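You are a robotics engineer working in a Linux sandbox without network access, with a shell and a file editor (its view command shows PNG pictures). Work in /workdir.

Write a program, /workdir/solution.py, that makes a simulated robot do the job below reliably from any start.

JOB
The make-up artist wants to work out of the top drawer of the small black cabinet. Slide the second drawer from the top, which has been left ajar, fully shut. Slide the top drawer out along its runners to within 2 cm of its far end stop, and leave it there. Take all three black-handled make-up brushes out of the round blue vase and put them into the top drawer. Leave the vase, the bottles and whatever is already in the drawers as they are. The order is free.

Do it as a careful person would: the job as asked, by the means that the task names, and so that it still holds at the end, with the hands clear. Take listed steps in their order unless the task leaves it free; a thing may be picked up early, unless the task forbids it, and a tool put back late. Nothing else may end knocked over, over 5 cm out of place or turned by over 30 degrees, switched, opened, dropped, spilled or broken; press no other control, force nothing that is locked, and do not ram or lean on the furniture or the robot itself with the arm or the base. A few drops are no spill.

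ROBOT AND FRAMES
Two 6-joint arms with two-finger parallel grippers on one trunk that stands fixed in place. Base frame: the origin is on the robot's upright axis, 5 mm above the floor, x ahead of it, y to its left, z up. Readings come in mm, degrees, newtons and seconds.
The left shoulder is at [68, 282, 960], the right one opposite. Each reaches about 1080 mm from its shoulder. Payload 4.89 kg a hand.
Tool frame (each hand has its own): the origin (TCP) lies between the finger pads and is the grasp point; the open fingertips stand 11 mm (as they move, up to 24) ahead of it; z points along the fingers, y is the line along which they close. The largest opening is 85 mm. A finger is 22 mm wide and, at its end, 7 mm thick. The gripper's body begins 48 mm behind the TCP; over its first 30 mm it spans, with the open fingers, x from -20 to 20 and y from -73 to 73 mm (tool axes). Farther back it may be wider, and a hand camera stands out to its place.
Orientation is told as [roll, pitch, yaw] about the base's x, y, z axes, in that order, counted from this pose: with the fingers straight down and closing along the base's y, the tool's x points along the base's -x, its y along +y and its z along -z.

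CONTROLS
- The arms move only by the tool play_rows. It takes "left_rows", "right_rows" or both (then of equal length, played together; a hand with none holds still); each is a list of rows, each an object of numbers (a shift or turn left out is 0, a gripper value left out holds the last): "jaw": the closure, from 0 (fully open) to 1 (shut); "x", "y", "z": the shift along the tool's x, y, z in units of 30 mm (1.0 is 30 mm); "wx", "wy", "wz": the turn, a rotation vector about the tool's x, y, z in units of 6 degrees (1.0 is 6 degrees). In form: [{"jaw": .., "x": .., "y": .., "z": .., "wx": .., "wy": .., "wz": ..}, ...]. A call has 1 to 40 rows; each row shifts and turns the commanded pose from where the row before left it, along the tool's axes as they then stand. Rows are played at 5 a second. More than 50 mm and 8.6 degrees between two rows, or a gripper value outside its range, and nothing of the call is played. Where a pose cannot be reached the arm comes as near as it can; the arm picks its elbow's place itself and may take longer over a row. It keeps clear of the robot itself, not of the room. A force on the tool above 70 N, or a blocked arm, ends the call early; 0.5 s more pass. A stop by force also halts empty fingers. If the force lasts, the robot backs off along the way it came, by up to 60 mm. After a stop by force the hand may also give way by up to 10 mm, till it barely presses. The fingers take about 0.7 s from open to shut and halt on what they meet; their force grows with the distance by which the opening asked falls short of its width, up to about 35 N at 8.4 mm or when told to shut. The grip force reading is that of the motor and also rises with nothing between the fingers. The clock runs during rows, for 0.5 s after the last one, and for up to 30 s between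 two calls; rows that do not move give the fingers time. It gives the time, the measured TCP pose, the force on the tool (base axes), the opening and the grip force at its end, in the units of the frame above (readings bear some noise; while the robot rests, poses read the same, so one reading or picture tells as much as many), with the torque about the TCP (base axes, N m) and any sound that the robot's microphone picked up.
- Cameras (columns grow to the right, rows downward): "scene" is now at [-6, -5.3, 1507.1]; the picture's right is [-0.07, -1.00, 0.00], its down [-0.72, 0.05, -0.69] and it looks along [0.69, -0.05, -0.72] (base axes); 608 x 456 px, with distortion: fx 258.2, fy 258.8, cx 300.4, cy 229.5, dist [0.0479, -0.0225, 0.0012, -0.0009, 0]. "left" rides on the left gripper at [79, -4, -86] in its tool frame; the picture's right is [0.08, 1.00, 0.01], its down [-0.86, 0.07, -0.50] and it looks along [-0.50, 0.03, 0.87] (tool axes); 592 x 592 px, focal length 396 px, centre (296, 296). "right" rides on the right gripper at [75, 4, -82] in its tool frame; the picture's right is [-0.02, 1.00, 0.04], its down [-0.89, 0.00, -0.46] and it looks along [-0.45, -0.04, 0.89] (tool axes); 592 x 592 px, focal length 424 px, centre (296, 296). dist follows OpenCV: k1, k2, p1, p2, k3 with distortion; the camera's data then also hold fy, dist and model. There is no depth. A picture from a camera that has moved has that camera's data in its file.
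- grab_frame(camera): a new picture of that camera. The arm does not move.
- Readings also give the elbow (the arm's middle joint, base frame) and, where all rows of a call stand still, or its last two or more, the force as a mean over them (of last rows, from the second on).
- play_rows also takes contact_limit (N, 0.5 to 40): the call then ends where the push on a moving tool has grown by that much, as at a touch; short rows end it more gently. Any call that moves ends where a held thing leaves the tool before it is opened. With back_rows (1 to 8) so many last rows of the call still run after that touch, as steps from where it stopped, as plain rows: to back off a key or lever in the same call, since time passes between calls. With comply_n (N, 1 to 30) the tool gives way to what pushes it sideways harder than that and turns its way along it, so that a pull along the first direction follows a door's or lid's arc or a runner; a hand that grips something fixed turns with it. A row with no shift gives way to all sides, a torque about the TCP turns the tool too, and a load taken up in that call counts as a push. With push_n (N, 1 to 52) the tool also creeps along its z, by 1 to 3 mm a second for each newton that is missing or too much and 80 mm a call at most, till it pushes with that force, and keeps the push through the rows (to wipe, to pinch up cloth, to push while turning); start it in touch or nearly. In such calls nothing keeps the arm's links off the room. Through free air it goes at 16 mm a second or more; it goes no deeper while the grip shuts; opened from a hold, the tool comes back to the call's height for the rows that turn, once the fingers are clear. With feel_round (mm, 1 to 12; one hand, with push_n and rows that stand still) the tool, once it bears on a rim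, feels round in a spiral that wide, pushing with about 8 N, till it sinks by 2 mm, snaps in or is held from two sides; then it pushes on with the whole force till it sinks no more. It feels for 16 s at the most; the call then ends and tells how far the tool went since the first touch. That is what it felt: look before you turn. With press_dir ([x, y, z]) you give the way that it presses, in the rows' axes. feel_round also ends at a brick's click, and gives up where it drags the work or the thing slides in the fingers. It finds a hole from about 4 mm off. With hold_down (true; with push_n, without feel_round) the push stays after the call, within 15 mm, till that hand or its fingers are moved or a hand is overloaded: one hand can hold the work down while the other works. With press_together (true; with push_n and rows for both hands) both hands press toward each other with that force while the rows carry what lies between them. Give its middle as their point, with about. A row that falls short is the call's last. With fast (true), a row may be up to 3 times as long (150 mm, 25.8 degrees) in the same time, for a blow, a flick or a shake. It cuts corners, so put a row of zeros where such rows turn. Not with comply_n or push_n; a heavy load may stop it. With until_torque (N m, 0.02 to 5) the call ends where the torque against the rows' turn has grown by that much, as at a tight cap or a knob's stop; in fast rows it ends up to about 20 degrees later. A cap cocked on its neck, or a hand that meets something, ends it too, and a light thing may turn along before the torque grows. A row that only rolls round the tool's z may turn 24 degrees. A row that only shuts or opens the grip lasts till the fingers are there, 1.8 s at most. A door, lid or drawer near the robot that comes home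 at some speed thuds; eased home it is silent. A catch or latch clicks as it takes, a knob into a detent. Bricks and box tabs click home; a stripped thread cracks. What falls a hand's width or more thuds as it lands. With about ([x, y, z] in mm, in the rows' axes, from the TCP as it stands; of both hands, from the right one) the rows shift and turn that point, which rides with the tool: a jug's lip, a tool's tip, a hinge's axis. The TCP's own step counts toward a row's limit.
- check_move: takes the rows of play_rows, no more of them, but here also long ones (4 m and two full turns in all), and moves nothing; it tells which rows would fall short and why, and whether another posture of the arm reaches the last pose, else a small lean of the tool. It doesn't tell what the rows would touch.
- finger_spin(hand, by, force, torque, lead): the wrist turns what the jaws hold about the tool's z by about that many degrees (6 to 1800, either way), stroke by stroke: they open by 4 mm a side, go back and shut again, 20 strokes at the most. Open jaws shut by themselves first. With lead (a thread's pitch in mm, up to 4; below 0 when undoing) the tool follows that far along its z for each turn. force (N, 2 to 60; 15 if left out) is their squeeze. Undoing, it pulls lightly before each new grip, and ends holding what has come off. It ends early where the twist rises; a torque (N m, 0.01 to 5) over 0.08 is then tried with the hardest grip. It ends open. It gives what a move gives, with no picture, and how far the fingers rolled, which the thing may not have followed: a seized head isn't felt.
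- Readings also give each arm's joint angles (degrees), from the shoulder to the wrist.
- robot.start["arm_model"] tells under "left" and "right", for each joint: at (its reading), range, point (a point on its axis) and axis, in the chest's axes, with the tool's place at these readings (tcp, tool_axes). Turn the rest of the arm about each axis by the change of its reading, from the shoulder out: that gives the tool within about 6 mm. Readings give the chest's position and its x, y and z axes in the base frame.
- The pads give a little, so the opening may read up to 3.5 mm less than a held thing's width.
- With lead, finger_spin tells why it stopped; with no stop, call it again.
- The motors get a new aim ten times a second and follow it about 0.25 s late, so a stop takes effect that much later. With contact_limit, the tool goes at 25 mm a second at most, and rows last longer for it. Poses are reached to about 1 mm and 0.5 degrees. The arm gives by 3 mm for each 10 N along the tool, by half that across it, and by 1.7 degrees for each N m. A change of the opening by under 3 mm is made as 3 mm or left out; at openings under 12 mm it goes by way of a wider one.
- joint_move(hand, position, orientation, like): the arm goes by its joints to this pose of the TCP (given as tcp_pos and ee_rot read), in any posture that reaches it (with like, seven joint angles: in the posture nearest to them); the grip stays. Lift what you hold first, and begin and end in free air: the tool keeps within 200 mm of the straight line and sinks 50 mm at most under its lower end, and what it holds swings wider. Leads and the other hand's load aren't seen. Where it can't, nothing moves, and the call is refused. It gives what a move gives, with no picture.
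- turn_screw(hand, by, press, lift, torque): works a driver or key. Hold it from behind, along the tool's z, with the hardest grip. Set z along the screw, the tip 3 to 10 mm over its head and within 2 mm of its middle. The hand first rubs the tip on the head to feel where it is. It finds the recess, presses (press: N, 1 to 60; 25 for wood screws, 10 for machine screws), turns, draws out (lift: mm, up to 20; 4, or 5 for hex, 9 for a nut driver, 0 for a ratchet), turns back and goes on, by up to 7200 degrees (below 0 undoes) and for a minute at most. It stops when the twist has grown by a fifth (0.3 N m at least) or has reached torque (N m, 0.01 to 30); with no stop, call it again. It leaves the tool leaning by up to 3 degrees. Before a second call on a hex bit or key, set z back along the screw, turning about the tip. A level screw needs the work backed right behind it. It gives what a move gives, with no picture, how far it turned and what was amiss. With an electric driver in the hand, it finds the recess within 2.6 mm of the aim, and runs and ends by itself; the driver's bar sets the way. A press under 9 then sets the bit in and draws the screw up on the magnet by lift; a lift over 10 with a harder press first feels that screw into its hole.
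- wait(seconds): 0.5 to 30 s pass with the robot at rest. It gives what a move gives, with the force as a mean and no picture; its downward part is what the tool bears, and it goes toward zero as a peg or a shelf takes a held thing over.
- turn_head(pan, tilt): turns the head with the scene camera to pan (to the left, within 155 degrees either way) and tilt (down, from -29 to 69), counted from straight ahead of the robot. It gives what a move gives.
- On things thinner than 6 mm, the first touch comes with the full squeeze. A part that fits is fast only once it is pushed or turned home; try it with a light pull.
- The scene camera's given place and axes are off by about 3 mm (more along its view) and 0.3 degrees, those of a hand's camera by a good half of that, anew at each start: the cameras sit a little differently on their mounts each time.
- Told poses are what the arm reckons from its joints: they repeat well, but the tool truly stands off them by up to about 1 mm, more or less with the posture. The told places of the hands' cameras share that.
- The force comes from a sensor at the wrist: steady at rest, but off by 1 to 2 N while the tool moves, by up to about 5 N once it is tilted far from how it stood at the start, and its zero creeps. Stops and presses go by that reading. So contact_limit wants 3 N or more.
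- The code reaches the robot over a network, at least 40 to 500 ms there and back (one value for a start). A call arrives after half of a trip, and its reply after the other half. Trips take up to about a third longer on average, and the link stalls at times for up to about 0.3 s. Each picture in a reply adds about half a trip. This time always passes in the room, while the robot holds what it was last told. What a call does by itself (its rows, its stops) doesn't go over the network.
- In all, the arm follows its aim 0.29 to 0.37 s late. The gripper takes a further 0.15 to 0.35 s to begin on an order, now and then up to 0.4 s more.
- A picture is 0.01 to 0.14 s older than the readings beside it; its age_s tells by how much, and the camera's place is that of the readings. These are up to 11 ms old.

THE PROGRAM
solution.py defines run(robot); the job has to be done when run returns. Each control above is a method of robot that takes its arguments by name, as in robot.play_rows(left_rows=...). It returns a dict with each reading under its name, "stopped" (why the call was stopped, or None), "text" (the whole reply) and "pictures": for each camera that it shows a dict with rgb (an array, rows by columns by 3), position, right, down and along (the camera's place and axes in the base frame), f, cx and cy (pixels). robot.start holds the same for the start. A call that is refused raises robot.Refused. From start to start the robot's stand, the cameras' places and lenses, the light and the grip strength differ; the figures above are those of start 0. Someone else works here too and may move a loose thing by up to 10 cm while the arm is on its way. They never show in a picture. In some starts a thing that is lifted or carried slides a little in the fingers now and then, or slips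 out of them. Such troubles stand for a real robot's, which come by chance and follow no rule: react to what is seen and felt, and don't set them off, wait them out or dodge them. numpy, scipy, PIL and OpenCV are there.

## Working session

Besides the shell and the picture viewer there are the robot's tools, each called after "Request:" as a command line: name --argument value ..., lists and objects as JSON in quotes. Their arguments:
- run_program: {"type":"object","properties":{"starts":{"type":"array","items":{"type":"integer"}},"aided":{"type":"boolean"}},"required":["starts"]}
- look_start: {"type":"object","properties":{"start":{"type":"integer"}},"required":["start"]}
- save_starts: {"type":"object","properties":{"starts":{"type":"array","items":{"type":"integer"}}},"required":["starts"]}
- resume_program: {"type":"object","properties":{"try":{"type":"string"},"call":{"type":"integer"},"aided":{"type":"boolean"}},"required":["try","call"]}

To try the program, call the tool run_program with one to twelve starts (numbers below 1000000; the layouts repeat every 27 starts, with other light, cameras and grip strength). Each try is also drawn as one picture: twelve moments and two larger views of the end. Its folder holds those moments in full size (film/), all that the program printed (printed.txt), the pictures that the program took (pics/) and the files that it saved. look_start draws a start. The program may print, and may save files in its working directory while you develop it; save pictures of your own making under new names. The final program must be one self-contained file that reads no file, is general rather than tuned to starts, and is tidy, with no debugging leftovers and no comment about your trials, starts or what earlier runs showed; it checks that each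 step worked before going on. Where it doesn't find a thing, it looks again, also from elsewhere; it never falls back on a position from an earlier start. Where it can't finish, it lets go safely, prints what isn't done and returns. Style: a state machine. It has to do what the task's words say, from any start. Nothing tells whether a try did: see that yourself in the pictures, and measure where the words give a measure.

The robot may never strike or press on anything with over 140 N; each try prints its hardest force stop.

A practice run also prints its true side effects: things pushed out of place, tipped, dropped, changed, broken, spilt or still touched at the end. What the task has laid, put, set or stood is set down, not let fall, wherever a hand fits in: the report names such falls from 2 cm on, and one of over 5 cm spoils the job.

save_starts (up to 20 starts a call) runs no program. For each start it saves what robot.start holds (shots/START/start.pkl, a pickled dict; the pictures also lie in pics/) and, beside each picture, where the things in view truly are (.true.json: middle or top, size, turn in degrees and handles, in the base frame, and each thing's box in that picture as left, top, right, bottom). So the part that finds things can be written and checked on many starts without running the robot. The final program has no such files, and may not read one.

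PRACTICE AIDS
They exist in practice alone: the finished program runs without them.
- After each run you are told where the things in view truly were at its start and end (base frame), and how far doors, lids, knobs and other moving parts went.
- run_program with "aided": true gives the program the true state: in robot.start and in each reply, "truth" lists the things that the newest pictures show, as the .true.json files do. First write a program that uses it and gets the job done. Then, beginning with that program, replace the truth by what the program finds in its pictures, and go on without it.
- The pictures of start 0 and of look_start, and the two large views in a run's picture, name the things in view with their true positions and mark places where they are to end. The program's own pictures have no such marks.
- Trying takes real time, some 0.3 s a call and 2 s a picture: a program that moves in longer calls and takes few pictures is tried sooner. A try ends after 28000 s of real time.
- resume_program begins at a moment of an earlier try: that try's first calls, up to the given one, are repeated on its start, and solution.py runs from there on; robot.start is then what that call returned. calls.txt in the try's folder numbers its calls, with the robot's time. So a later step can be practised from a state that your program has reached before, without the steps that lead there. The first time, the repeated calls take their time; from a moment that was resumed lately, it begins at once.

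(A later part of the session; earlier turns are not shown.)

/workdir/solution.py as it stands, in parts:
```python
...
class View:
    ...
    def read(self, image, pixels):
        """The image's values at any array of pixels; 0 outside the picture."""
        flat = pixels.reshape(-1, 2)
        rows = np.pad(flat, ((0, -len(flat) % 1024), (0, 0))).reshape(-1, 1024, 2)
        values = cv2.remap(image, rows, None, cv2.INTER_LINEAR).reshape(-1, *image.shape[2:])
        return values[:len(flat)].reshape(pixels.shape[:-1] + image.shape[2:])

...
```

```bash
cd /workdir && cat src/4_job.py
```

```text
# ------------------------------------------------------------------- the job

# Places to look from, as (azimuth in the cabinet's frame, elevation, distance); later ones are spares.
HANDLE_VIEWS = ((175, 58, 280), (135, 22, 250), (150, 35, 280), (215, 30, 280))
AJAR_VIEWS = ((175, 62, 280), (150, 55, 330), (200, 55, 330))
FRONT_VIEWS = ((265, 76, 380), (95, 80, 380), (200, 86, 420), (275, 62, 420), (85, 66, 420))
TOP_VIEWS = ((150, 40, 450), (195, 30, 450), (230, 45, 450), (262, 30, 450), (180, 50, 480), (215, 30, 480))
VASE_VIEWS = ((140, 55, 310), (180, 55, 290), (220, 62, 290), (265, 52, 290), (240, 40, 300), (165, 40, 320))
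DRAWER_VIEWS = ((135, 70, 400), (190, 82, 400), (255, 68, 400),
                (285, 75, 450), (160, 70, 450), (220, 65, 450))

# state: (the state to resume at after a setback, how many setbacks it may have, where to go after that)
RECOVERY = {
    "locate": ("locate", 4, "park"),
    "shut_second": ("shut_second", 3, "open_top"),
    "open_top": ("open_top", 3, "park"),
    "survey_drawer": ("survey_drawer", 3, "put_back"),
    "survey_top": ("survey_top", 3, "check_top"),
    "survey_vase": ("survey_top", 5, "check_top"),
    "search": ("survey_drawer", 2, "check_top"),
    "pick": ("survey_vase", 8, "check_top"),
    "lay": ("survey_drawer", 6, "put_back"),
    "put_back": ("put_back", 1, "park"),
    "check_top": ("open_top", 2, "park"),
    "park": ("park", 1, None),
}


class Job:
    """A state machine: each state is a method that returns the next state or raises Setback."""

    def __init__(self, robot):
        self.rig = Rig(robot)
        self.left, self.right = Arm(self.rig, "left"), Arm(self.rig, "right")
        self.state, self.setbacks = "locate", Counter()
        self.cabinet = self.vase = self.last_pick = None
        self.bottles, self.jars, self.watched, self.far_views = [], [], [], []
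        self.waiting, self.released, self.laid, self.failed_picks = [], [], [], []
        self.second_shut = self.top_open = False

    def run(self):
        while self.state:
            try:
                self.state = getattr(self, self.state)()
            except Setback as setback:
                print(f"{self.state}: {setback}")
                again, allowed, instead = RECOVERY[self.state]
                self.setbacks[self.state] += 1
                self.state = again if self.setbacks[self.state] <= allowed else instead
        self.report()

    def report(self):
        missing = BRUSH_COUNT - len(self.laid)
        faults = {"the second drawer is not shut": not self.second_shut,
                  "the top drawer is not fully open": not self.top_open,
                  f"{missing} of the brushes not seen in the top drawer": missing,
                  "a brush could not be set down safely and is still held": self.holder()}
        undone = [text for text, holds in faults.items() if holds]
        print("Not done: " + "; ".join(undone) if undone else "Done.")

    # What several states need

    def obstacles(self, without=None):
        unseen = [] if self.vase else [(*CARCASS[:2], (TOP_Z, TOP_Z + HEADROOM))]
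        solids = self.bottles + self.jars + ([self.vase] if self.vase else [])
        brushes = [brush for brush in self.waiting if brush is not without]
        return Obstacles(self.cabinet, solids, brushes, unseen)

    def rest(self, but=None):
        for arm in (self.left, self.right):
            if arm is not but:
                arm.travel(arm.rest, self.cabinet and self.obstacles())

    def holder(self):
        """The arm that still has a brush between its fingers, if any."""
        for arm in (self.left, self.right):
            if arm.load and arm.opening < 4:
                print(f"a brush has slipped out of the {arm.side} hand")
                arm.load = None
        return next((arm for arm in (self.left, self.right) if arm.load), None)

    def look(self, first, target, viewpoints, count):
        """Views of the target; after a setback from other places, and by the other arm if need be."""
        swerve, views = (0, 14, -14, 25)[self.setbacks.total() % 4], []
        for arm in (first, self.left if first is self.right else self.right):
            self.rest(but=arm)
            if arm is not self.holder() and arm.opening < FULL_OPENING - 5:
                room = self.obstacles().clearance(stacked([arm.pose]), hand_points(FULL_OPENING))[0]
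                if room < 10:
                    self.rest()
                arm.grip(FULL_OPENING)
            for azimuth, elevation, distance in viewpoints:
                eye = target + distance * direction(self.cabinet.yaw + azimuth + swerve, elevation)
                view = arm.look_from(eye, target, self.obstacles()) if len(views) < count else None
                views += [view] if view else []
            if len(views) > count // 2:
                return views
        raise Setback("the cameras cannot get into place")

    def slide(self, level, to):
        """Take a drawer by its handle and slide it to the stop expected at `to`; returns how far it went."""
        cabinet = self.cabinet
        arm, way, grasp = plan_slide((self.left, self.right), cabinet, level, to, self.obstacles(),
                                     self.setbacks[self.state])
        self.rest(but=arm)
        arm.grip(BAR_OPENING)
        arm.follow(way)
        sense, expected, gone = (1 if to else -1), abs(to - cabinet.out[level]), 0
        heading = -sense * cabinet.axes[:, 0]
        try:
            if arm.feel(grasp, 8, 10) > 6:
                raise Setback("the fingers met something on the way to the handle")
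            arm.grip(0)
            start = arm.pose
            for limit in (20, 30, 40, 40):
                if not 5 < arm.opening < 16:
                    raise Setback("the handle is not between the fingers")
                left = max(expected - (arm.pose.p - start.p) @ heading, 0)
                eased = [by for by in np.arange(2, left + 24, 2) if not 6 < by < left - 10]
                stopped = arm.play([Pose(arm.pose.p + by * heading, start.R) for by in eased], 16,
                                   contact_limit=limit, comply_n=7)
                gone = (arm.pose.p - start.p) @ heading
                if stopped and gone > expected - (10 if limit < 40 else 30) and arm.opening > 5:
                    return gone
                if stopped and to and cabinet.out[level] + gone < 10:       # its catch holds the drawer shut
                    arm.play([shifted(arm.pose, CATCH_PULL * heading)], 2)
            raise Setback("the drawer did not reach its stop")
        finally:
            cabinet.out[level] += sense * gone
            arm.grip(BAR_OPENING)
            clear = backed(arm.pose, 25)
            arm.follow([clear, shifted(clear, 40 * UP - (5 if to else 50) * cabinet.axes[:, 0])])

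    def top_drawer_out(self):
        out = measure_top_drawer(self.look(self.right, self.cabinet.handle(0), FRONT_VIEWS, 2), self.cabinet)
        if out is None:
            raise Setback("the top drawer's front is not seen")
        return out

    def confirm_top_open(self):
        self.top_open = abs(self.top_drawer_out() - self.cabinet.out[0]) < 10
        if not self.top_open:
            raise Setback("the top drawer is not seen at its stop")

    def set_down(self, arm, down):
        """Lower the held brush until it is borne, and only then let go and rise."""
        above = arm.pose
        try:
            for limit, early in ((4, 5), (8, 16)):      # the firmer push levels a brush that hangs askew
                if 0 < arm.feel(shifted(down, -OVERRUN * UP), limit) < OVERRUN + early:
                    arm.follow([shifted(arm.pose, 1.5 * UP)])
                    arm.grip(RELEASE_OPENING)
                    self.released.append(Brush(down.p + down.R @ arm.load.centre, down.R @ arm.load.axis))
                    arm.load = None
                    return
            raise Setback("the brush met no ground where it was to lie")
        finally:
            arm.follow([Pose(np.r_[arm.pose.p[:2], above.p[2]], arm.pose.R)], 15)

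    def moved(self, views, bottles, least):
        """Whether the vase or one of the bottles is missing from its place."""
        return (presence(views, self.vase.foot, UP, VASE_PROFILE, VASE_MARKS) < 0.28
                or any(presence(views, foot, UP, profile, BOTTLE_MARKS) < least for foot, profile in bottles))

    # The states

    def locate(self):
        """Find the cabinet with all three cameras, then measure its top handle from near by."""
        self.rest()
        swerve = (0, -1, 1, -0.5, 0.5)[self.setbacks["locate"]]
        aim = np.array([640.0, 80 + 140 * swerve, 680.0])
        self.rig.call("turn_head", pan=float(np.degrees(np.arctan2(aim[1], aim[0]))), tilt=50)
        views = [View(self.rig.picture("scene"))]
        for arm, eye in ((self.left, (330.0, 300.0, 1180.0)), (self.right, (300.0, -200.0, 980.0))):
            arm.calibrate()
            views.append(arm.look_from(eye + np.array([0, 70 * swerve, 60 * abs(swerve)]), aim, None))
        self.cabinet = cabinet = find_cabinet([view for view in views if view]) if any(views[1:]) else None
        if not cabinet:
            raise Setback("the cabinet's handles are not seen")
        views = self.look(self.left, cabinet.origin, HANDLE_VIEWS, 2)
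        bar, merit = fit_handle(views, cabinet.origin, cabinet.yaw)
        if merit < 0.5:
            raise Setback("the top handle is not where it seemed to be")
        cabinet.origin, cabinet.yaw = bar[:3], bar[3]
        return "shut_second"

    def shut_second(self):
        """Push the second drawer home by its handle and see that it is flush."""
        cabinet = self.cabinet
        out = measure_drawer(self.look(self.left, cabinet.handle(1), AJAR_VIEWS, 1), cabinet, 1)
        if out is None:
            raise Setback("the second drawer's handle is not seen")
        cabinet.out[1] = out
        beyond = self.slide(1, 0) - out
        if beyond > 8:          # the top drawer, which gave the origin, is itself out by that much
            cabinet.origin, cabinet.out[0] = cabinet.to_base((beyond, 0, 0)), beyond
        cabinet.out[1] = 0
        views = self.look(self.left, cabinet.to_base((0, 0, -DRAWER_PITCH)), ((170, 50, 380), *AJAR_VIEWS), 1)
        second, third = (measure_drawer(views, cabinet, level, (-25, 25)) for level in (1, 2))
        if second is None or second - (third or 0) > 5:
            raise Setback("the second drawer's handle is not in line with the others")
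        self.second_shut = True
        return "open_top"

    def open_top(self):
        """Pull the top drawer out to its stop and see that it stays there."""
        cabinet, self.top_open = self.cabinet, False
        if self.setbacks["open_top"] or self.setbacks["check_top"]:
            cabinet.out[0] = self.top_drawer_out()
        self.slide(0, DRAWER_TRAVEL)
        self.confirm_top_open()
        return "park" if self.setbacks["check_top"] else "survey_drawer"

    def survey_drawer(self):
        """See what stands and lies in the top drawer."""
        cabinet = self.cabinet
        views = self.look(self.right, cabinet.to_base((-110, 0, -70)), DRAWER_VIEWS, 3)
        self.jars = find_jars(views, cabinet) or self.jars
        cores = [Solid(foot, profile - (0, 6)) for foot, profile in self.jars]      # a brush may touch a jar
        self.laid = find_lying(views, cabinet, cabinet.open_floor(), DRAWER_FLOOR_Z, cores)
        return "lay" if self.holder() else "survey_vase" if self.vase else "survey_top"

    def survey_top(self):
        """Find the vase and the bottles round it."""
        self.vase = None
        views = self.look(self.right, self.cabinet.to_base((150, -60, TOP_Z + 100)), TOP_VIEWS, 4)
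        vase = find_vase(views, self.cabinet)
        if not vase:
            raise Setback("the vase is not seen")
        self.bottles = find_bottles(views, self.cabinet, vase)
        self.vase, self.waiting, self.far_views = vase, find_standing(views, vase), views
        return "survey_vase"

    def survey_vase(self):
        """Measure the brushes in the vase, and the bottles next to it, from near by."""
        views = self.look(self.right, self.vase.foot + 95 * UP, VASE_VIEWS, 4)
        if self.far_views:
            self.bottles, self.far_views = find_bottles(self.far_views + views, self.cabinet, self.vase), []
            self.watched = [bottle for bottle in self.bottles if length(bottle.foot - self.vase.foot) < 150
                            and presence(views, bottle.foot, UP, bottle.profile, BOTTLE_MARKS) > 0.3]
        if self.moved(views, self.watched, 0.18):
            raise Setback("things on the top are not where they were seen")
        self.waiting = find_standing(views, self.vase)
        return "pick" if self.waiting else "check_top" if len(self.laid) == BRUSH_COUNT else "search"

    def search(self):
        """Look for a brush that has fallen onto the cabinet's top."""
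        middle = self.cabinet.to_base((150, -60, TOP_Z))
        views = self.look(self.right, middle, [(a, e + 8, d + 120) for a, e, d in VASE_VIEWS], 4)
        self.waiting = find_lying(views, self.cabinet, CARCASS[:2], TOP_Z, [self.vase] + self.bottles)
        if not self.waiting:
            raise Setback("a brush is neither in the vase, nor in the drawer, nor on the top")
        return "pick"

    def pick(self):
        """Pinch a brush and lift it clear."""
        pick = plan_pick((self.right, self.left), self.waiting, self.obstacles, self.laid + self.released,
                         self.failed_picks)
        arm, brush, way, grasp, lift = pick
        self.failed_picks.append(pick)
        self.rest(but=arm)
        arm.grip(BRUSH_OPENING)
        arm.follow(way)
        arm.follow(way[-1:])
        views, hand = [arm.look()], placed(grasp, arm.points)
        close = [bottle for bottle in self.watched if solid_distance(bottle, hand).min() < 30]
        shapes = (BRUSH_PROFILE, BRUSH_MARKS), (STEM_PROFILE, STEM_MARKS)
        if all(presence(views, *brush, *shape) < 0.18 for shape in shapes) or self.moved(views, close, 0.14):
            raise Setback("the brush or a thing beside it is not where it was seen")
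        blocked = arm.feel(grasp, 5, 8) > 4
        if not blocked:
            arm.grip(0)
        if not 6 < arm.opening < 18:
            arm.grip(BRUSH_OPENING)
            arm.follow(way[-1:], 12)
            raise Setback("the way to the brush is blocked" if blocked else "the fingers missed the brush")
        arm.load, self.last_pick, self.failed_picks = held_as(brush, grasp), pick, []
        self.waiting = [other for other in self.waiting if other is not brush]
        arm.play([lift], 12)
        return "lay"

    def lay(self):
        """Carry the brush into the top drawer and set it down on the floor there."""
        self.rig.call("wait", seconds=0.5)
        arm = self.holder()
        if not arm:
            raise Setback("there is no brush in the hand")
        self.rest(but=arm)
        plan = plan_carry(arm, arm.load, self.obstacles(), self.laid + self.released)
        if not plan:
            raise Setback("there is no clear way into the drawer")
        way, down = plan
        arm.follow(way, 25, 6)
        self.set_down(arm, down)
        return "survey_drawer"

    def put_back(self):
        """Return a brush that cannot be laid to where it was taken from."""
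        arm = self.holder()
        if arm:
            arm.travel(self.last_pick.lift, self.obstacles())
            self.set_down(arm, self.last_pick.grasp)
        return "check_top"

    def check_top(self):
        """See that the work in the top drawer has not shifted it."""
        self.confirm_top_open()
        return "park"

    def park(self):
        """Take both hands clear; no state follows."""
        self.rest()


def run(robot):
    Job(robot).run()
```

```bash
cd /workdir && cp solution.py dev/clean_034.py && python3 -c "import ast;ast.parse(open('solution.py').read())" && python3 -m pyflakes solution.py 2>&1 | head; grep -n "open(\|pickle\|imwrite\|np.save\|np.load" solution.py; md5sum solution.py
```

```text
python3.13: No module named pyflakes
1115:    def confirm_top_open(self):
1186:        self.confirm_top_open()
1282:        self.confirm_top_open()
fcd724aa25fa0832b0cf54f00518daff  solution.py
```

Request:
run_program --starts '[176,177,178,179,180,181,182,183,184,185,186,208]'

```text
start 176: the program ran to its end; ended at 446 s after 263 calls; force stops 0; side effects: none; picture: runs/034_start176/film.png
truly, at the start (base frame, mm): black cabinet second drawer middle [775.0, 159.0, 534.0], slid to 120.0 (shut 0.0, open 300.0); black cabinet top drawer middle [895.0, 160.0, 723.0], slid to 0.0 (shut 0.0, open 300.0); make-up brush middle [813.0, 19.0, 949.0], turned 171.0 degrees; inside of the black cabinet top drawer top [962.0, 161.0, 670.0], turned 1.0 degrees; make-up brush middle [849.0, 32.0, 949.0], turned 51.0 degrees; make-up brush middle [843.0, -5.0, 949.0], turned -69.0 degrees; mousse bottle middle [764.0, -2.0, 931.0], turned -39.0 degrees; smoothing lotion bottle middle [838.0, 301.0, 976.0], turned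 113.0 degrees; globe vase middle [835.0, 15.0, 910.0], turned -9.0 degrees; volume lotion bottle middle [923.0, -16.0, 987.0], turned -29.0 degrees; scalp tonic bottle middle [856.0, 130.0, 947.0], turned -69.0 degrees; texture lotion bottle middle [928.0, 127.0, 993.0], turned -6.0 degrees
truly, at the end (base frame, mm): black cabinet second drawer middle [895.0, 160.0, 534.0], slid to -0.0 (shut 0.0, open 300.0); black cabinet top drawer middle [596.0, 156.0, 723.0], slid to 299.0 (shut 0.0, open 300.0); make-up brush middle [517.0, 63.0, 678.0], turned -33.0 degrees; inside of the black cabinet top drawer top [663.0, 157.0, 670.0], turned 1.0 degrees; make-up brush middle [523.0, 260.0, 678.0], turned -144.0 degrees; make-up brush middle [595.0, 119.0, 678.0], turned 30.0 degrees
truly, parts that move: black cabinet second drawer slides from 0 (shut) to 300 (open) mm: 120 at the start, 0 to 120.1 on the way, -0 at the end; black cabinet top drawer slides from 0 (shut) to 300 (open) mm: 0 at the start, 0 to 300 on the way, 299 at the end; black cabinet third drawer slides from 0 (shut) to 300 (open) mm: 0 at the start, 0 to 0 on the way, 0 at the end
Done.

start 177: the program ran to its end; ended at 443 s after 263 calls; force stops 0; side effects: none; picture: runs/034_start177/film.png
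truly, at the start (base frame, mm): black cabinet second drawer middle [714.0, 186.0, 526.0], slid to 98.7 (shut 0.0, open 300.0); black cabinet top drawer middle [813.0, 194.0, 716.0], slid to 0.0 (shut 0.0, open 300.0); make-up brush middle [739.0, 44.0, 941.0], turned -165.0 degrees; make-up brush middle [766.0, 71.0, 941.0], turned 68.0 degrees; make-up brush middle [776.0, 34.0, 941.0], turned -45.0 degrees; smoothing lotion bottle middle [716.0, 277.0, 969.0], turned 71.0 degrees; scalp tonic bottle middle [786.0, 142.0, 938.0], turned -21.0 degrees; mousse bottle middle [692.0, 74.0, 927.0], turned -8.0 degrees; texture lotion bottle middle [852.0, 147.0, 984.0], turned 9.0 degrees; gloss serum bottle middle [892.0, 220.0, 967.0], turned 74.0 degrees; globe vase middle [760.0, 50.0, 902.0], turned 15.0 degrees; volume lotion bottle middle [850.0, 37.0, 981.0], turned -6.0 degrees; hair rinse bottle middle [957.0, 299.0, 1003.0], turned 71.0 degrees; tea tree lotion bottle middle [906.0, 81.0, 940.0], turned 8.0 degrees; hair primer bottle middle [958.0, 129.0, 943.0], turned 32.0 degrees
truly, at the end (base frame, mm): black cabinet second drawer middle [813.0, 194.0, 526.0], slid to 0.0 (shut 0.0, open 300.0); black cabinet top drawer middle [514.0, 171.0, 716.0], slid to 299.8 (shut 0.0, open 300.0); make-up brush middle [499.0, 174.0, 670.0], turned -159.0 degrees; inside of the black cabinet top drawer top [581.0, 176.0, 663.0], turned 4.0 degrees; make-up brush middle [551.0, 258.0, 670.0], turned -111.0 degrees; make-up brush middle [455.0, 107.0, 670.0], turned -145.0 degrees; smoothing lotion bottle middle [716.0, 277.0, 969.0], turned 71.0 degrees
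truly, parts that move: black cabinet second drawer slides from 0 (shut) to 300 (open) mm: 98.7 at the start, -0 to 99.3 on the way, 0 at the end; black cabinet top drawer slides from 0 (shut) to 300 (open) mm: 0 at the start, 0 to 300 on the way, 299.8 at the end; black cabinet third drawer slides from 0 (shut) to 300 (open) mm: 0 at the start, 0 to 0 on the way, 0 at the end
Done.

start 178: the program ran to its end; ended at 365 s after 258 calls; force stops 0; side effects: none; picture: runs/034_start178/film.png
truly, at the start (base frame, mm): black cabinet second drawer middle [721.0, 55.0, 536.0], slid to 112.0 (shut 0.0, open 300.0); black cabinet top drawer middle [833.0, 46.0, 725.0], slid to 0.0 (shut 0.0, open 300.0); make-up brush middle [737.0, -115.0, 951.0], turned -170.0 degrees; make-up brush middle [766.0, -91.0, 951.0], turned 70.0 degrees; make-up brush middle [773.0, -128.0, 951.0], turned -50.0 degrees; mousse bottle middle [687.0, -102.0, 937.0], turned -45.0 degrees; smoothing lotion bottle middle [792.0, 131.0, 981.0], turned 52.0 degrees; globe vase middle [759.0, -111.0, 912.0], turned 10.0 degrees; volume lotion bottle middle [846.0, -106.0, 997.0], turned -10.0 degrees; scalp tonic bottle middle [817.0, 57.0, 946.0], turned 20.0 degrees; texture lotion bottle middle [899.0, 41.0, 1000.0], turned -57.0 degrees; tea tree lotion bottle middle [917.0, -111.0, 947.0], turned 15.0 degrees
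truly, at the end (base frame, mm): black cabinet second drawer middle [833.0, 46.0, 536.0], slid to 0.0 (shut 0.0, open 300.0); black cabinet top drawer middle [535.0, 71.0, 725.0], slid to 299.1 (shut 0.0, open 300.0); make-up brush middle [586.0, 148.0, 680.0], turned -110.0 degrees; inside of the black cabinet top drawer top [602.0, 65.0, 673.0], turned -5.0 degrees; make-up brush middle [466.0, -20.0, 680.0], turned -25.0 degrees; make-up brush middle [520.0, 75.0, 680.0], turned 6.0 degrees
truly, parts that move: black cabinet second drawer slides from 0 (shut) to 300 (open) mm: 112 at the start, 0 to 112.2 on the way, 0 at the end; black cabinet top drawer slides from 0 (shut) to 300 (open) mm: 0 at the start, 0 to 300 on the way, 299.1 at the end; black cabinet third drawer slides from 0 (shut) to 300 (open) mm: 0 at the start, 0 to 0 on the way, 0 at the end
Done.

start 179: the program ran to its end; ended at 367 s after 256 calls; force stops 0; side effects: none; picture: runs/034_start179/film.png
truly, at the start (base frame, mm): black cabinet second drawer middle [755.0, 86.0, 519.0], slid to 101.8 (shut 0.0, open 300.0); black cabinet top drawer middle [857.0, 84.0, 709.0], slid to 0.0 (shut 0.0, open 300.0); make-up brush middle [769.0, -61.0, 934.0], turned -156.0 degrees; make-up brush middle [798.0, -36.0, 934.0], turned 71.0 degrees; make-up brush middle [805.0, -74.0, 934.0], turned -45.0 degrees; mousse bottle middle [728.0, -16.0, 919.0], turned -38.0 degrees; globe vase middle [791.0, -57.0, 895.0], turned 11.0 degrees; volume lotion bottle middle [888.0, -44.0, 983.0], turned -29.0 degrees; smoothing lotion bottle middle [816.0, 169.0, 953.0], turned 53.0 degrees; scalp tonic bottle middle [801.0, 53.0, 928.0], turned -33.0 degrees; tea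 tree lotion bottle middle [955.0, -93.0, 935.0], turned 2.0 degrees; texture lotion bottle middle [891.0, 94.0, 975.0], turned -11.0 degrees
truly, at the end (base frame, mm): black cabinet second drawer middle [857.0, 84.0, 519.0], slid to 0.1 (shut 0.0, open 300.0); black cabinet top drawer middle [558.0, 90.0, 709.0], slid to 298.5 (shut 0.0, open 300.0); make-up brush middle [544.0, 90.0, 663.0], turned -155.0 degrees; inside of the black cabinet top drawer top [626.0, 89.0, 656.0], turned -1.0 degrees; make-up brush middle [605.0, 174.0, 663.0], turned -108.0 degrees; make-up brush middle [500.0, 27.0, 663.0], turned -149.0 degrees
truly, parts that move: black cabinet second drawer slides from 0 (shut) to 300 (open) mm: 101.8 at the start, 0 to 102.1 on the way, 0.1 at the end; black cabinet top drawer slides from 0 (shut) to 300 (open) mm: 0 at the start, 0 to 300 on the way, 298.5 at the end; black cabinet third drawer slides from 0 (shut) to 300 (open) mm: 0 at the start, 0 to 0 on the way, 0 at the end
Done.

start 180: the program ran to its end; ended at 416 s after 259 calls; force stops 0; side effects: none; picture: runs/034_start180/film.png
truly, at the start (base frame, mm): black cabinet second drawer middle [747.0, 29.0, 536.0], slid to 106.1 (shut 0.0, open 300.0); black cabinet top drawer middle [852.0, 18.0, 725.0], slid to 0.0 (shut 0.0, open 300.0); make-up brush middle [754.0, -123.0, 951.0], turned 174.0 degrees; make-up brush middle [789.0, -107.0, 951.0], turned 54.0 degrees; make-up brush middle [785.0, -145.0, 951.0], turned -66.0 degrees; smoothing lotion bottle middle [803.0, 172.0, 978.0], turned 145.0 degrees; mousse bottle middle [704.0, -128.0, 938.0], turned -46.0 degrees; scalp tonic bottle middle [814.0, -7.0, 955.0], turned -59.0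 degrees; gloss serum bottle middle [908.0, 29.0, 983.0], turned 8.0 degrees; globe vase middle [776.0, -125.0, 912.0], turned -6.0 degrees; texture lotion bottle middle [867.0, -83.0, 989.0], turned 24.0 degrees; volume lotion bottle middle [882.0, -160.0, 998.0], turned -35.0 degrees
truly, at the end (base frame, mm): black cabinet second drawer middle [852.0, 18.0, 536.0], slid to 0.0 (shut 0.0, open 300.0); black cabinet top drawer middle [555.0, 48.0, 725.0], slid to 299.0 (shut 0.0, open 300.0); make-up brush middle [605.0, 120.0, 680.0], turned -112.0 degrees; inside of the black cabinet top drawer top [622.0, 41.0, 673.0], turned -6.0 degrees; make-up brush middle [476.0, 35.0, 680.0], turned -145.0 degrees; make-up brush middle [538.0, 54.0, 680.0], turned -2.0 degrees
truly, parts that move: black cabinet second drawer slides from 0 (shut) to 300 (open) mm: 106.1 at the start, -0 to 106.7 on the way, 0 at the end; black cabinet top drawer slides from 0 (shut) to 300 (open) mm: 0 at the start, 0 to 300 on the way, 299 at the end; black cabinet third drawer slides from 0 (shut) to 300 (open) mm: 0 at the start, 0 to 0 on the way, 0 at the end
Done.

start 181: the program ran to its end; ended at 339 s after 256 calls; force stops 0; side effects: none; picture: runs/034_start181/film.png
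truly, at the start (base frame, mm): black cabinet second drawer middle [719.0, 7.0, 520.0], slid to 120.0 (shut 0.0, open 300.0); black cabinet top drawer middle [839.0, -2.0, 709.0], slid to 0.0 (shut 0.0, open 300.0); make-up brush middle [743.0, -145.0, 935.0], turned 165.0 degrees; make-up brush middle [780.0, -136.0, 935.0], turned 45.0 degrees; make-up brush middle [770.0, -172.0, 935.0], turned -75.0 degrees; mousse bottle middle [693.0, -151.0, 925.0], turned -45.0 degrees; globe vase middle [764.0, -151.0, 896.0], turned -15.0 degrees; scalp tonic bottle middle [747.0, -35.0, 935.0], turned -51.0 degrees; volume lotion bottle middle [851.0, -164.0, 977.0], turned -15.0 degrees; texture lotion bottle middle [830.0, -74.0, 977.0], turned -7.0 degrees; smoothing lotion bottle middle [805.0, 64.0, 964.0], turned 137.0 degrees
truly, at the end (base frame, mm): black cabinet second drawer middle [839.0, -2.0, 520.0], slid to 0.0 (shut 0.0, open 300.0); black cabinet top drawer middle [540.0, 22.0, 709.0], slid to 299.6 (shut 0.0, open 300.0); make-up brush middle [531.0, -76.0, 664.0], turned -125.0 degrees; inside of the black cabinet top drawer top [607.0, 16.0, 656.0], turned -5.0 degrees; make-up brush middle [464.0, 29.0, 664.0], turned 123.0 degrees; make-up brush middle [528.0, 45.0, 664.0], turned -13.0 degrees
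truly, parts that move: black cabinet second drawer slides from 0 (shut) to 300 (open) mm: 120 at the start, 0 to 120.6 on the way, 0 at the end; black cabinet top drawer slides from 0 (shut) to 300 (open) mm: 0 at the start, 0 to 300 on the way, 299.6 at the end; black cabinet third drawer slides from 0 (shut) to 300 (open) mm: 0 at the start, 0 to 0 on the way, 0 at the end
Done.

start 182: the program ran to its end; ended at 343 s after 256 calls; force stops 0; side effects: none; picture: runs/034_start182/film.png
truly, at the start (base frame, mm): black cabinet second drawer middle [729.0, 79.0, 538.0], slid to 120.0 (shut 0.0, open 300.0); black cabinet top drawer middle [849.0, 73.0, 727.0], slid to 0.0 (shut 0.0, open 300.0); make-up brush middle [757.0, -68.0, 952.0], turned -177.0 degrees; make-up brush middle [790.0, -47.0, 952.0], turned 63.0 degrees; make-up brush middle [792.0, -85.0, 952.0], turned -57.0 degrees; mousse bottle middle [708.0, -80.0, 934.0], turned -43.0 degrees; smoothing lotion bottle middle [823.0, 223.0, 980.0], turned 146.0 degrees; globe vase middle [780.0, -67.0, 914.0], turned 3.0 degrees; volume lotion bottle middle [877.0, -94.0, 1004.0], turned -18.0 degrees; scalp tonic bottle middle [772.0, 55.0, 949.0], turned 12.0 degrees; texture lotion bottle middle [899.0, -5.0, 991.0], turned 2.0 degrees
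truly, at the end (base frame, mm): black cabinet second drawer middle [849.0, 73.0, 538.0], slid to 0.0 (shut 0.0, open 300.0); black cabinet top drawer middle [550.0, 89.0, 727.0], slid to 299.6 (shut 0.0, open 300.0); make-up brush middle [597.0, 169.0, 681.0], turned -109.0 degrees; inside of the black cabinet top drawer top [617.0, 85.0, 674.0], turned -3.0 degrees; make-up brush middle [479.0, -10.0, 681.0], turned 143.0 degrees; make-up brush middle [535.0, 94.0, 681.0], turned 10.0 degrees
truly, parts that move: black cabinet second drawer slides from 0 (shut) to 300 (open) mm: 120 at the start, 0 to 120.4 on the way, 0 at the end; black cabinet top drawer slides from 0 (shut) to 300 (open) mm: 0 at the start, 0 to 300 on the way, 299.6 at the end; black cabinet third drawer slides from 0 (shut) to 300 (open) mm: 0 at the start, 0 to 0 on the way, 0 at the end
Done.

start 183: the program ran to its end; ended at 363 s after 268 calls; force stops 0; side effects: none; picture: runs/034_start183/film.png
truly, at the start (base frame, mm): black cabinet second drawer middle [763.0, 73.0, 535.0], slid to 131.8 (shut 0.0, open 300.0); black cabinet top drawer middle [895.0, 66.0, 724.0], slid to 0.0 (shut 0.0, open 300.0); make-up brush middle [801.0, -60.0, 950.0], turned 159.0 degrees; make-up brush middle [839.0, -54.0, 950.0], turned 39.0 degrees; make-up brush middle [830.0, -89.0, 950.0], turned -45.0 degrees; mousse bottle middle [756.0, -105.0, 938.0], turned -49.0 degrees; globe vase middle [822.0, -68.0, 911.0], turned -21.0 degrees; scalp tonic bottle middle [832.0, 29.0, 948.0], turned -58.0 degrees; volume lotion bottle middle [911.0, -95.0, 990.0], turned -13.0 degrees; smoothing lotion bottle middle [793.0, 142.0, 979.0], turned 77.0 degrees; texture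 lotion bottle middle [906.0, 3.0, 996.0], turned 12.0 degrees
truly, at the end (base frame, mm): black cabinet second drawer middle [895.0, 66.0, 535.0], slid to 0.0 (shut 0.0, open 300.0); black cabinet top drawer middle [595.0, 83.0, 724.0], slid to 300.0 (shut 0.0, open 300.0); make-up brush middle [537.0, 114.0, 679.0], turned -38.0 degrees; inside of the black cabinet top drawer top [663.0, 79.0, 672.0], turned -3.0 degrees; make-up brush middle [516.0, -3.0, 679.0], turned 142.0 degrees; make-up brush middle [588.0, 32.0, 679.0], turned 39.0 degrees
truly, parts that move: black cabinet second drawer slides from 0 (shut) to 300 (open) mm: 131.8 at the start, 0 to 131.9 on the way, 0 at the end; black cabinet top drawer slides from 0 (shut) to 300 (open) mm: 0 at the start, 0 to 300 on the way, 300 at the end; black cabinet third drawer slides from 0 (shut) to 300 (open) mm: 0 at the start, 0 to 0 on the way, 0 at the end
Done.

start 184: the program ran to its end; ended at 374 s after 301 calls; force stops 0; side effects: none; picture: runs/034_start184/film.png
truly, at the start (base frame, mm): black cabinet second drawer middle [716.0, 87.0, 536.0], slid to 140.2 (shut 0.0, open 300.0); black cabinet top drawer middle [855.0, 72.0, 726.0], slid to 0.0 (shut 0.0, open 300.0); make-up brush middle [757.0, -64.0, 951.0], turned -167.0 degrees; make-up brush middle [794.0, -52.0, 951.0], turned 47.0 degrees; make-up brush middle [785.0, -89.0, 951.0], turned -73.0 degrees; mousse bottle middle [707.0, -73.0, 940.0], turned -46.0 degrees; smoothing lotion bottle middle [776.0, 227.0, 977.0], turned 34.0 degrees; globe vase middle [779.0, -68.0, 912.0], turned -13.0 degrees
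truly, at the end (base frame, mm): black cabinet second drawer middle [855.0, 72.0, 536.0], slid to 0.0 (shut 0.0, open 300.0); black cabinet top drawer middle [557.0, 103.0, 726.0], slid to 299.7 (shut 0.0, open 300.0); make-up brush middle [578.0, 181.0, 680.0], turned -96.0 degrees; inside of the black cabinet top drawer top [625.0, 96.0, 673.0], turned -6.0 degrees; make-up brush middle [543.0, 57.0, 680.0], turned -137.0 degrees
truly, parts that move: black cabinet second drawer slides from 0 (shut) to 300 (open) mm: 140.2 at the start, -0 to 140.6 on the way, 0 at the end; black cabinet top drawer slides from 0 (shut) to 300 (open) mm: 0 at the start, 0 to 300 on the way, 299.7 at the end; black cabinet third drawer slides from 0 (shut) to 300 (open) mm: 0 at the start, 0 to 0 on the way, 0 at the end
Done.

start 185: the program ran to its end; ended at 420 s after 266 calls; force stops 0; side effects: none; picture: runs/034_start185/film.png
truly, at the start (base frame, mm): black cabinet second drawer middle [764.0, 99.0, 536.0], slid to 120.0 (shut 0.0, open 300.0); black cabinet top drawer middle [884.0, 89.0, 725.0], slid to 0.0 (shut 0.0, open 300.0); make-up brush middle [789.0, -49.0, 951.0], turned -177.0 degrees; make-up brush middle [822.0, -28.0, 951.0], turned 63.0 degrees; make-up brush middle [824.0, -66.0, 951.0], turned -57.0 degrees; mousse bottle middle [739.0, -38.0, 935.0], turned -55.0 degrees; smoothing lotion bottle middle [836.0, 253.0, 974.0], turned 40.0 degrees; globe vase middle [812.0, -48.0, 912.0], turned 3.0 degrees; volume lotion bottle middle [892.0, -87.0, 1003.0], turned -29.0 degrees; scalp tonic bottle middle [848.0, 84.0, 946.0], turned -44.0 degrees
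truly, at the end (base frame, mm): black cabinet second drawer middle [884.0, 89.0, 536.0], slid to 0.0 (shut 0.0, open 300.0); black cabinet top drawer middle [585.0, 112.0, 725.0], slid to 299.5 (shut 0.0, open 300.0); make-up brush middle [604.0, 192.0, 680.0], turned -95.0 degrees; inside of the black cabinet top drawer top [653.0, 107.0, 673.0], turned -4.0 degrees; make-up brush middle [606.0, 103.0, 679.0], turned -144.0 degrees
truly, parts that move: black cabinet second drawer slides from 0 (shut) to 300 (open) mm: 120 at the start, -0 to 120.1 on the way, 0 at the end; black cabinet top drawer slides from 0 (shut) to 300 (open) mm: 0 at the start, 0 to 300 on the way, 299.5 at the end; black cabinet third drawer slides from 0 (shut) to 300 (open) mm: 0 at the start, 0 to 0 on the way, 0 at the end
Done.

start 186: the program ran to its end; ended at 372 s after 277 calls; force stops 0; side effects: none; picture: runs/034_start186/film.png
truly, at the start (base frame, mm): black cabinet second drawer middle [787.0, 211.0, 525.0], slid to 102.9 (shut 0.0, open 300.0); black cabinet top drawer middle [890.0, 220.0, 715.0], slid to 0.0 (shut 0.0, open 300.0); make-up brush middle [816.0, 74.0, 940.0], turned -173.0 degrees; inside of the black cabinet top drawer top [957.0, 225.0, 662.0], turned 5.0 degrees; make-up brush middle [847.0, 97.0, 940.0], turned 64.0 degrees; make-up brush middle [852.0, 59.0, 940.0], turned -53.0 degrees; mousse bottle middle [772.0, 107.0, 926.0], turned -52.0 degrees; smoothing lotion bottle middle [786.0, 307.0, 961.0], turned 64.0 degrees; globe vase middle [839.0, 76.0, 901.0], turned 7.0 degrees; scalp tonic bottle middle [827.0, 187.0, 934.0], turned -38.0 degrees; volume lotion bottle middle [931.0, 71.0, 984.0], turned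 6.0 degrees
truly, at the end (base frame, mm): black cabinet second drawer middle [890.0, 220.0, 525.0], slid to 0.0 (shut 0.0, open 300.0); black cabinet top drawer middle [593.0, 195.0, 715.0], slid to 298.3 (shut 0.0, open 300.0); make-up brush middle [597.0, 279.0, 669.0], turned -86.0 degrees; inside of the black cabinet top drawer top [660.0, 201.0, 662.0], turned 5.0 degrees; make-up brush middle [654.0, 122.0, 669.0], turned 124.0 degrees
truly, parts that move: black cabinet second drawer slides from 0 (shut) to 300 (open) mm: 102.9 at the start, -0 to 103.4 on the way, 0 at the end; black cabinet top drawer slides from 0 (shut) to 300 (open) mm: 0 at the start, 0 to 300 on the way, 298.3 at the end; black cabinet third drawer slides from 0 (shut) to 300 (open) mm: 0 at the start, 0 to 0 on the way, 0 at the end
Done.

start 208: the program ran to its end; ended at 336 s after 256 calls; force stops 0; side effects: none; picture: runs/034_start208/film.png
truly, at the start (base frame, mm): black cabinet second drawer middle [719.0, 7.0, 520.0], slid to 120.0 (shut 0.0, open 300.0); black cabinet top drawer middle [839.0, -2.0, 709.0], slid to 0.0 (shut 0.0, open 300.0); make-up brush middle [743.0, -145.0, 935.0], turned 165.0 degrees; make-up brush middle [780.0, -136.0, 935.0], turned 45.0 degrees; make-up brush middle [770.0, -172.0, 935.0], turned -75.0 degrees; mousse bottle middle [693.0, -151.0, 925.0], turned -45.0 degrees; smoothing lotion bottle middle [805.0, 64.0, 964.0], turned 137.0 degrees; scalp tonic bottle middle [747.0, -35.0, 935.0], turned -51.0 degrees; globe vase middle [764.0, -151.0, 896.0], turned -15.0 degrees; volume lotion bottle middle [851.0, -164.0, 977.0], turned -15.0 degrees; texture lotion bottle middle [830.0, -74.0,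 977.0], turned -7.0 degrees
truly, at the end (base frame, mm): black cabinet second drawer middle [839.0, -2.0, 520.0], slid to 0.0 (shut 0.0, open 300.0); black cabinet top drawer middle [540.0, 22.0, 709.0], slid to 299.6 (shut 0.0, open 300.0); make-up brush middle [593.0, 103.0, 664.0], turned -111.0 degrees; inside of the black cabinet top drawer top [607.0, 16.0, 656.0], turned -5.0 degrees; make-up brush middle [459.0, -69.0, 664.0], turned 142.0 degrees; make-up brush middle [523.0, 25.0, 664.0], turned -154.0 degrees
truly, parts that move: black cabinet second drawer slides from 0 (shut) to 300 (open) mm: 120 at the start, -0 to 121.1 on the way, 0 at the end; black cabinet top drawer slides from 0 (shut) to 300 (open) mm: 0 at the start, 0 to 300 on the way, 299.6 at the end; black cabinet third drawer slides from 0 (shut) to 300 (open) mm: 0 at the start, 0 to 0 on the way, 0 at the end
Done.
```

```bash
cd /workdir && for s in 184 185 186; do echo $s; ls runs/034_start$s/pics/*.png | tail -10 | xargs -n1 basename | tr '\n' ' '; echo; done; python3 - <<'E'
import glob,cv2,numpy as np
rows=[]
for s in (184,185,186):
    f=sorted(glob.glob(f'runs/034_start{s}/pics/*.png'))
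    sel=f[-9:-6]+[f[-5]]
    ims=[]
    for p in sel:
        im=cv2.resize(cv2.imread(p),(480,480))
        im=(255*(im/255.)**0.6).astype(np.uint8)
        cv2.putText(im,f"{s} {p.split('/')[-1]}",(5,20),0,0.6,(0,255,255),2)
        ims.append(im)
    rows.append(np.hstack(ims))
cv2.imwrite('dev/check034.png',np.vstack(rows))
E
```

```text
184
284_right.png 300_right.png 305_right.png 309_right.png 313_right.png 317_right.png 321_right.png 326_right.png 330_right.png 334_right.png 
185
246_right.png 268_right.png 272_right.png 276_right.png 280_right.png 284_right.png 289_right.png 293_right.png 297_right.png 301_right.png 
186
249_right.png 276_right.png 281_right.png 285_right.png 289_right.png 293_right.png 297_right.png 302_right.png 306_right.png 310_right.png 
```

View /workdir/dev/check034.png

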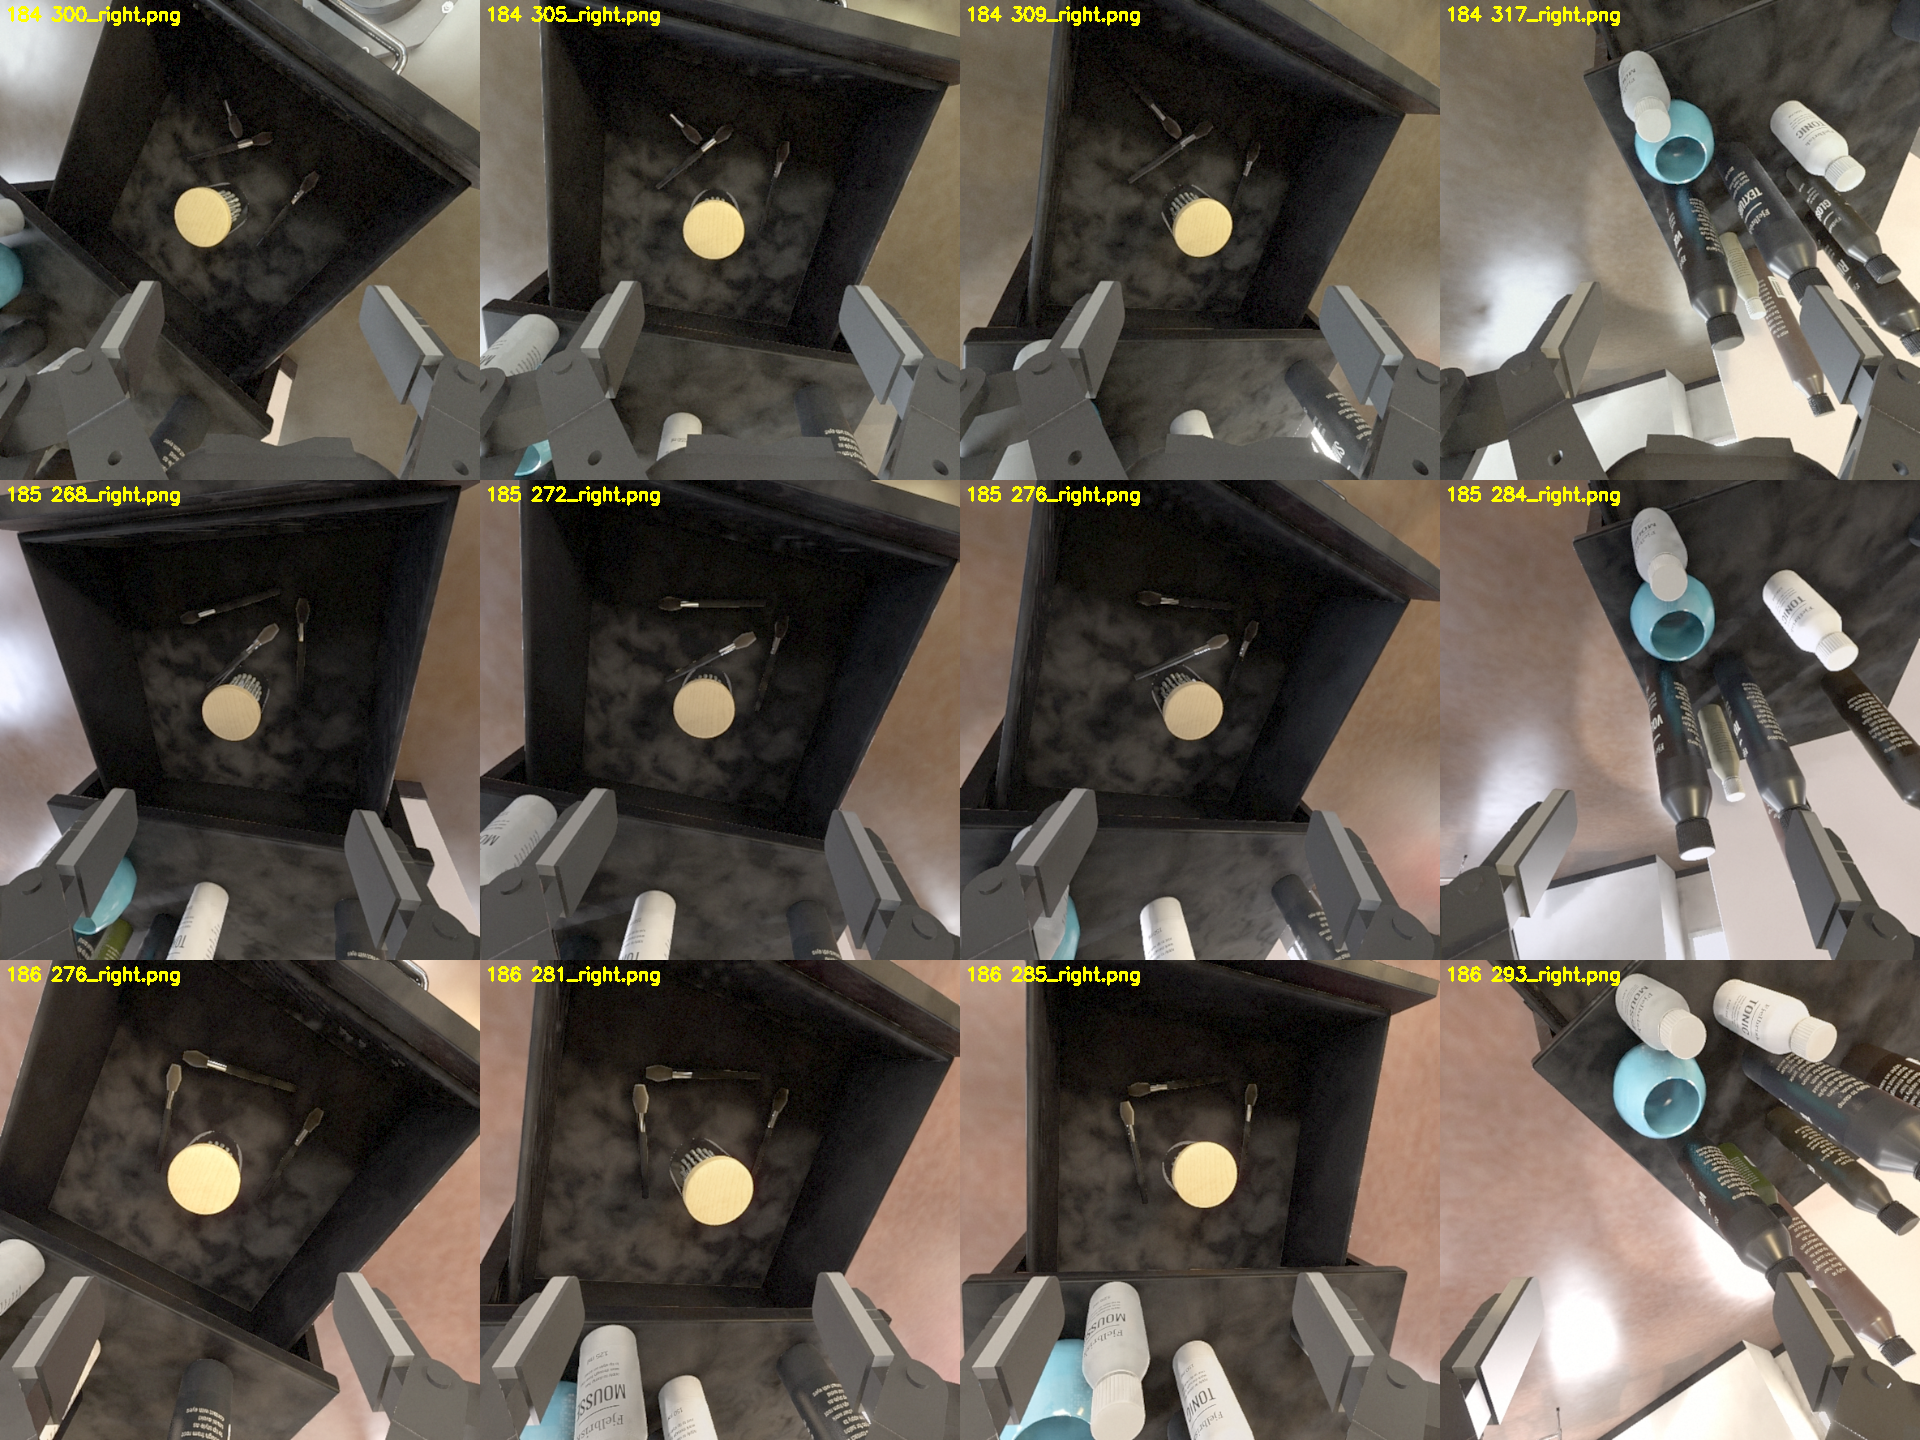

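```bash
cd /workdir && for d in runs/034_*; do echo -n "$d: "; tr -d '\0' < $d/printed.txt | tr -s ' \n' ' '; echo; done; md5sum solution.py; ls -d runs/*_start* | sed 's/.*start//' | sort -n | uniq | tr '\n' ' '
```

```text
runs/034_start176: Done. 
runs/034_start177: Done. 
runs/034_start178: Done. 
runs/034_start179: Done. 
runs/034_start180: Done. 
runs/034_start181: Done. 
runs/034_start182: Done. 
runs/034_start183: Done. 
runs/034_start184: Done. 
runs/034_start185: Done. 
runs/034_start186: Done. 
runs/034_start208: Done. 
fcd724aa25fa0832b0cf54f00518daff  solution.py
0 2 9 14 15 16 17 18 19 20 21 22 23 24 27 28 29 30 31 32 33 34 35 37 38 39 41 44 46 48 51 54 55 56 57 60 61 62 63 64 65 66 67 81 82 83 84 85 86 88 89 90 91 92 94 108 109 110 111 112 113 114 115 116 117 118 119 120 121 135 136 137 138 139 140 141 142 144 146 147 161 162 163 165 166 167 168 170 172 174 175 176 177 178 179 180 181 182 183 184 185 186 208 
```

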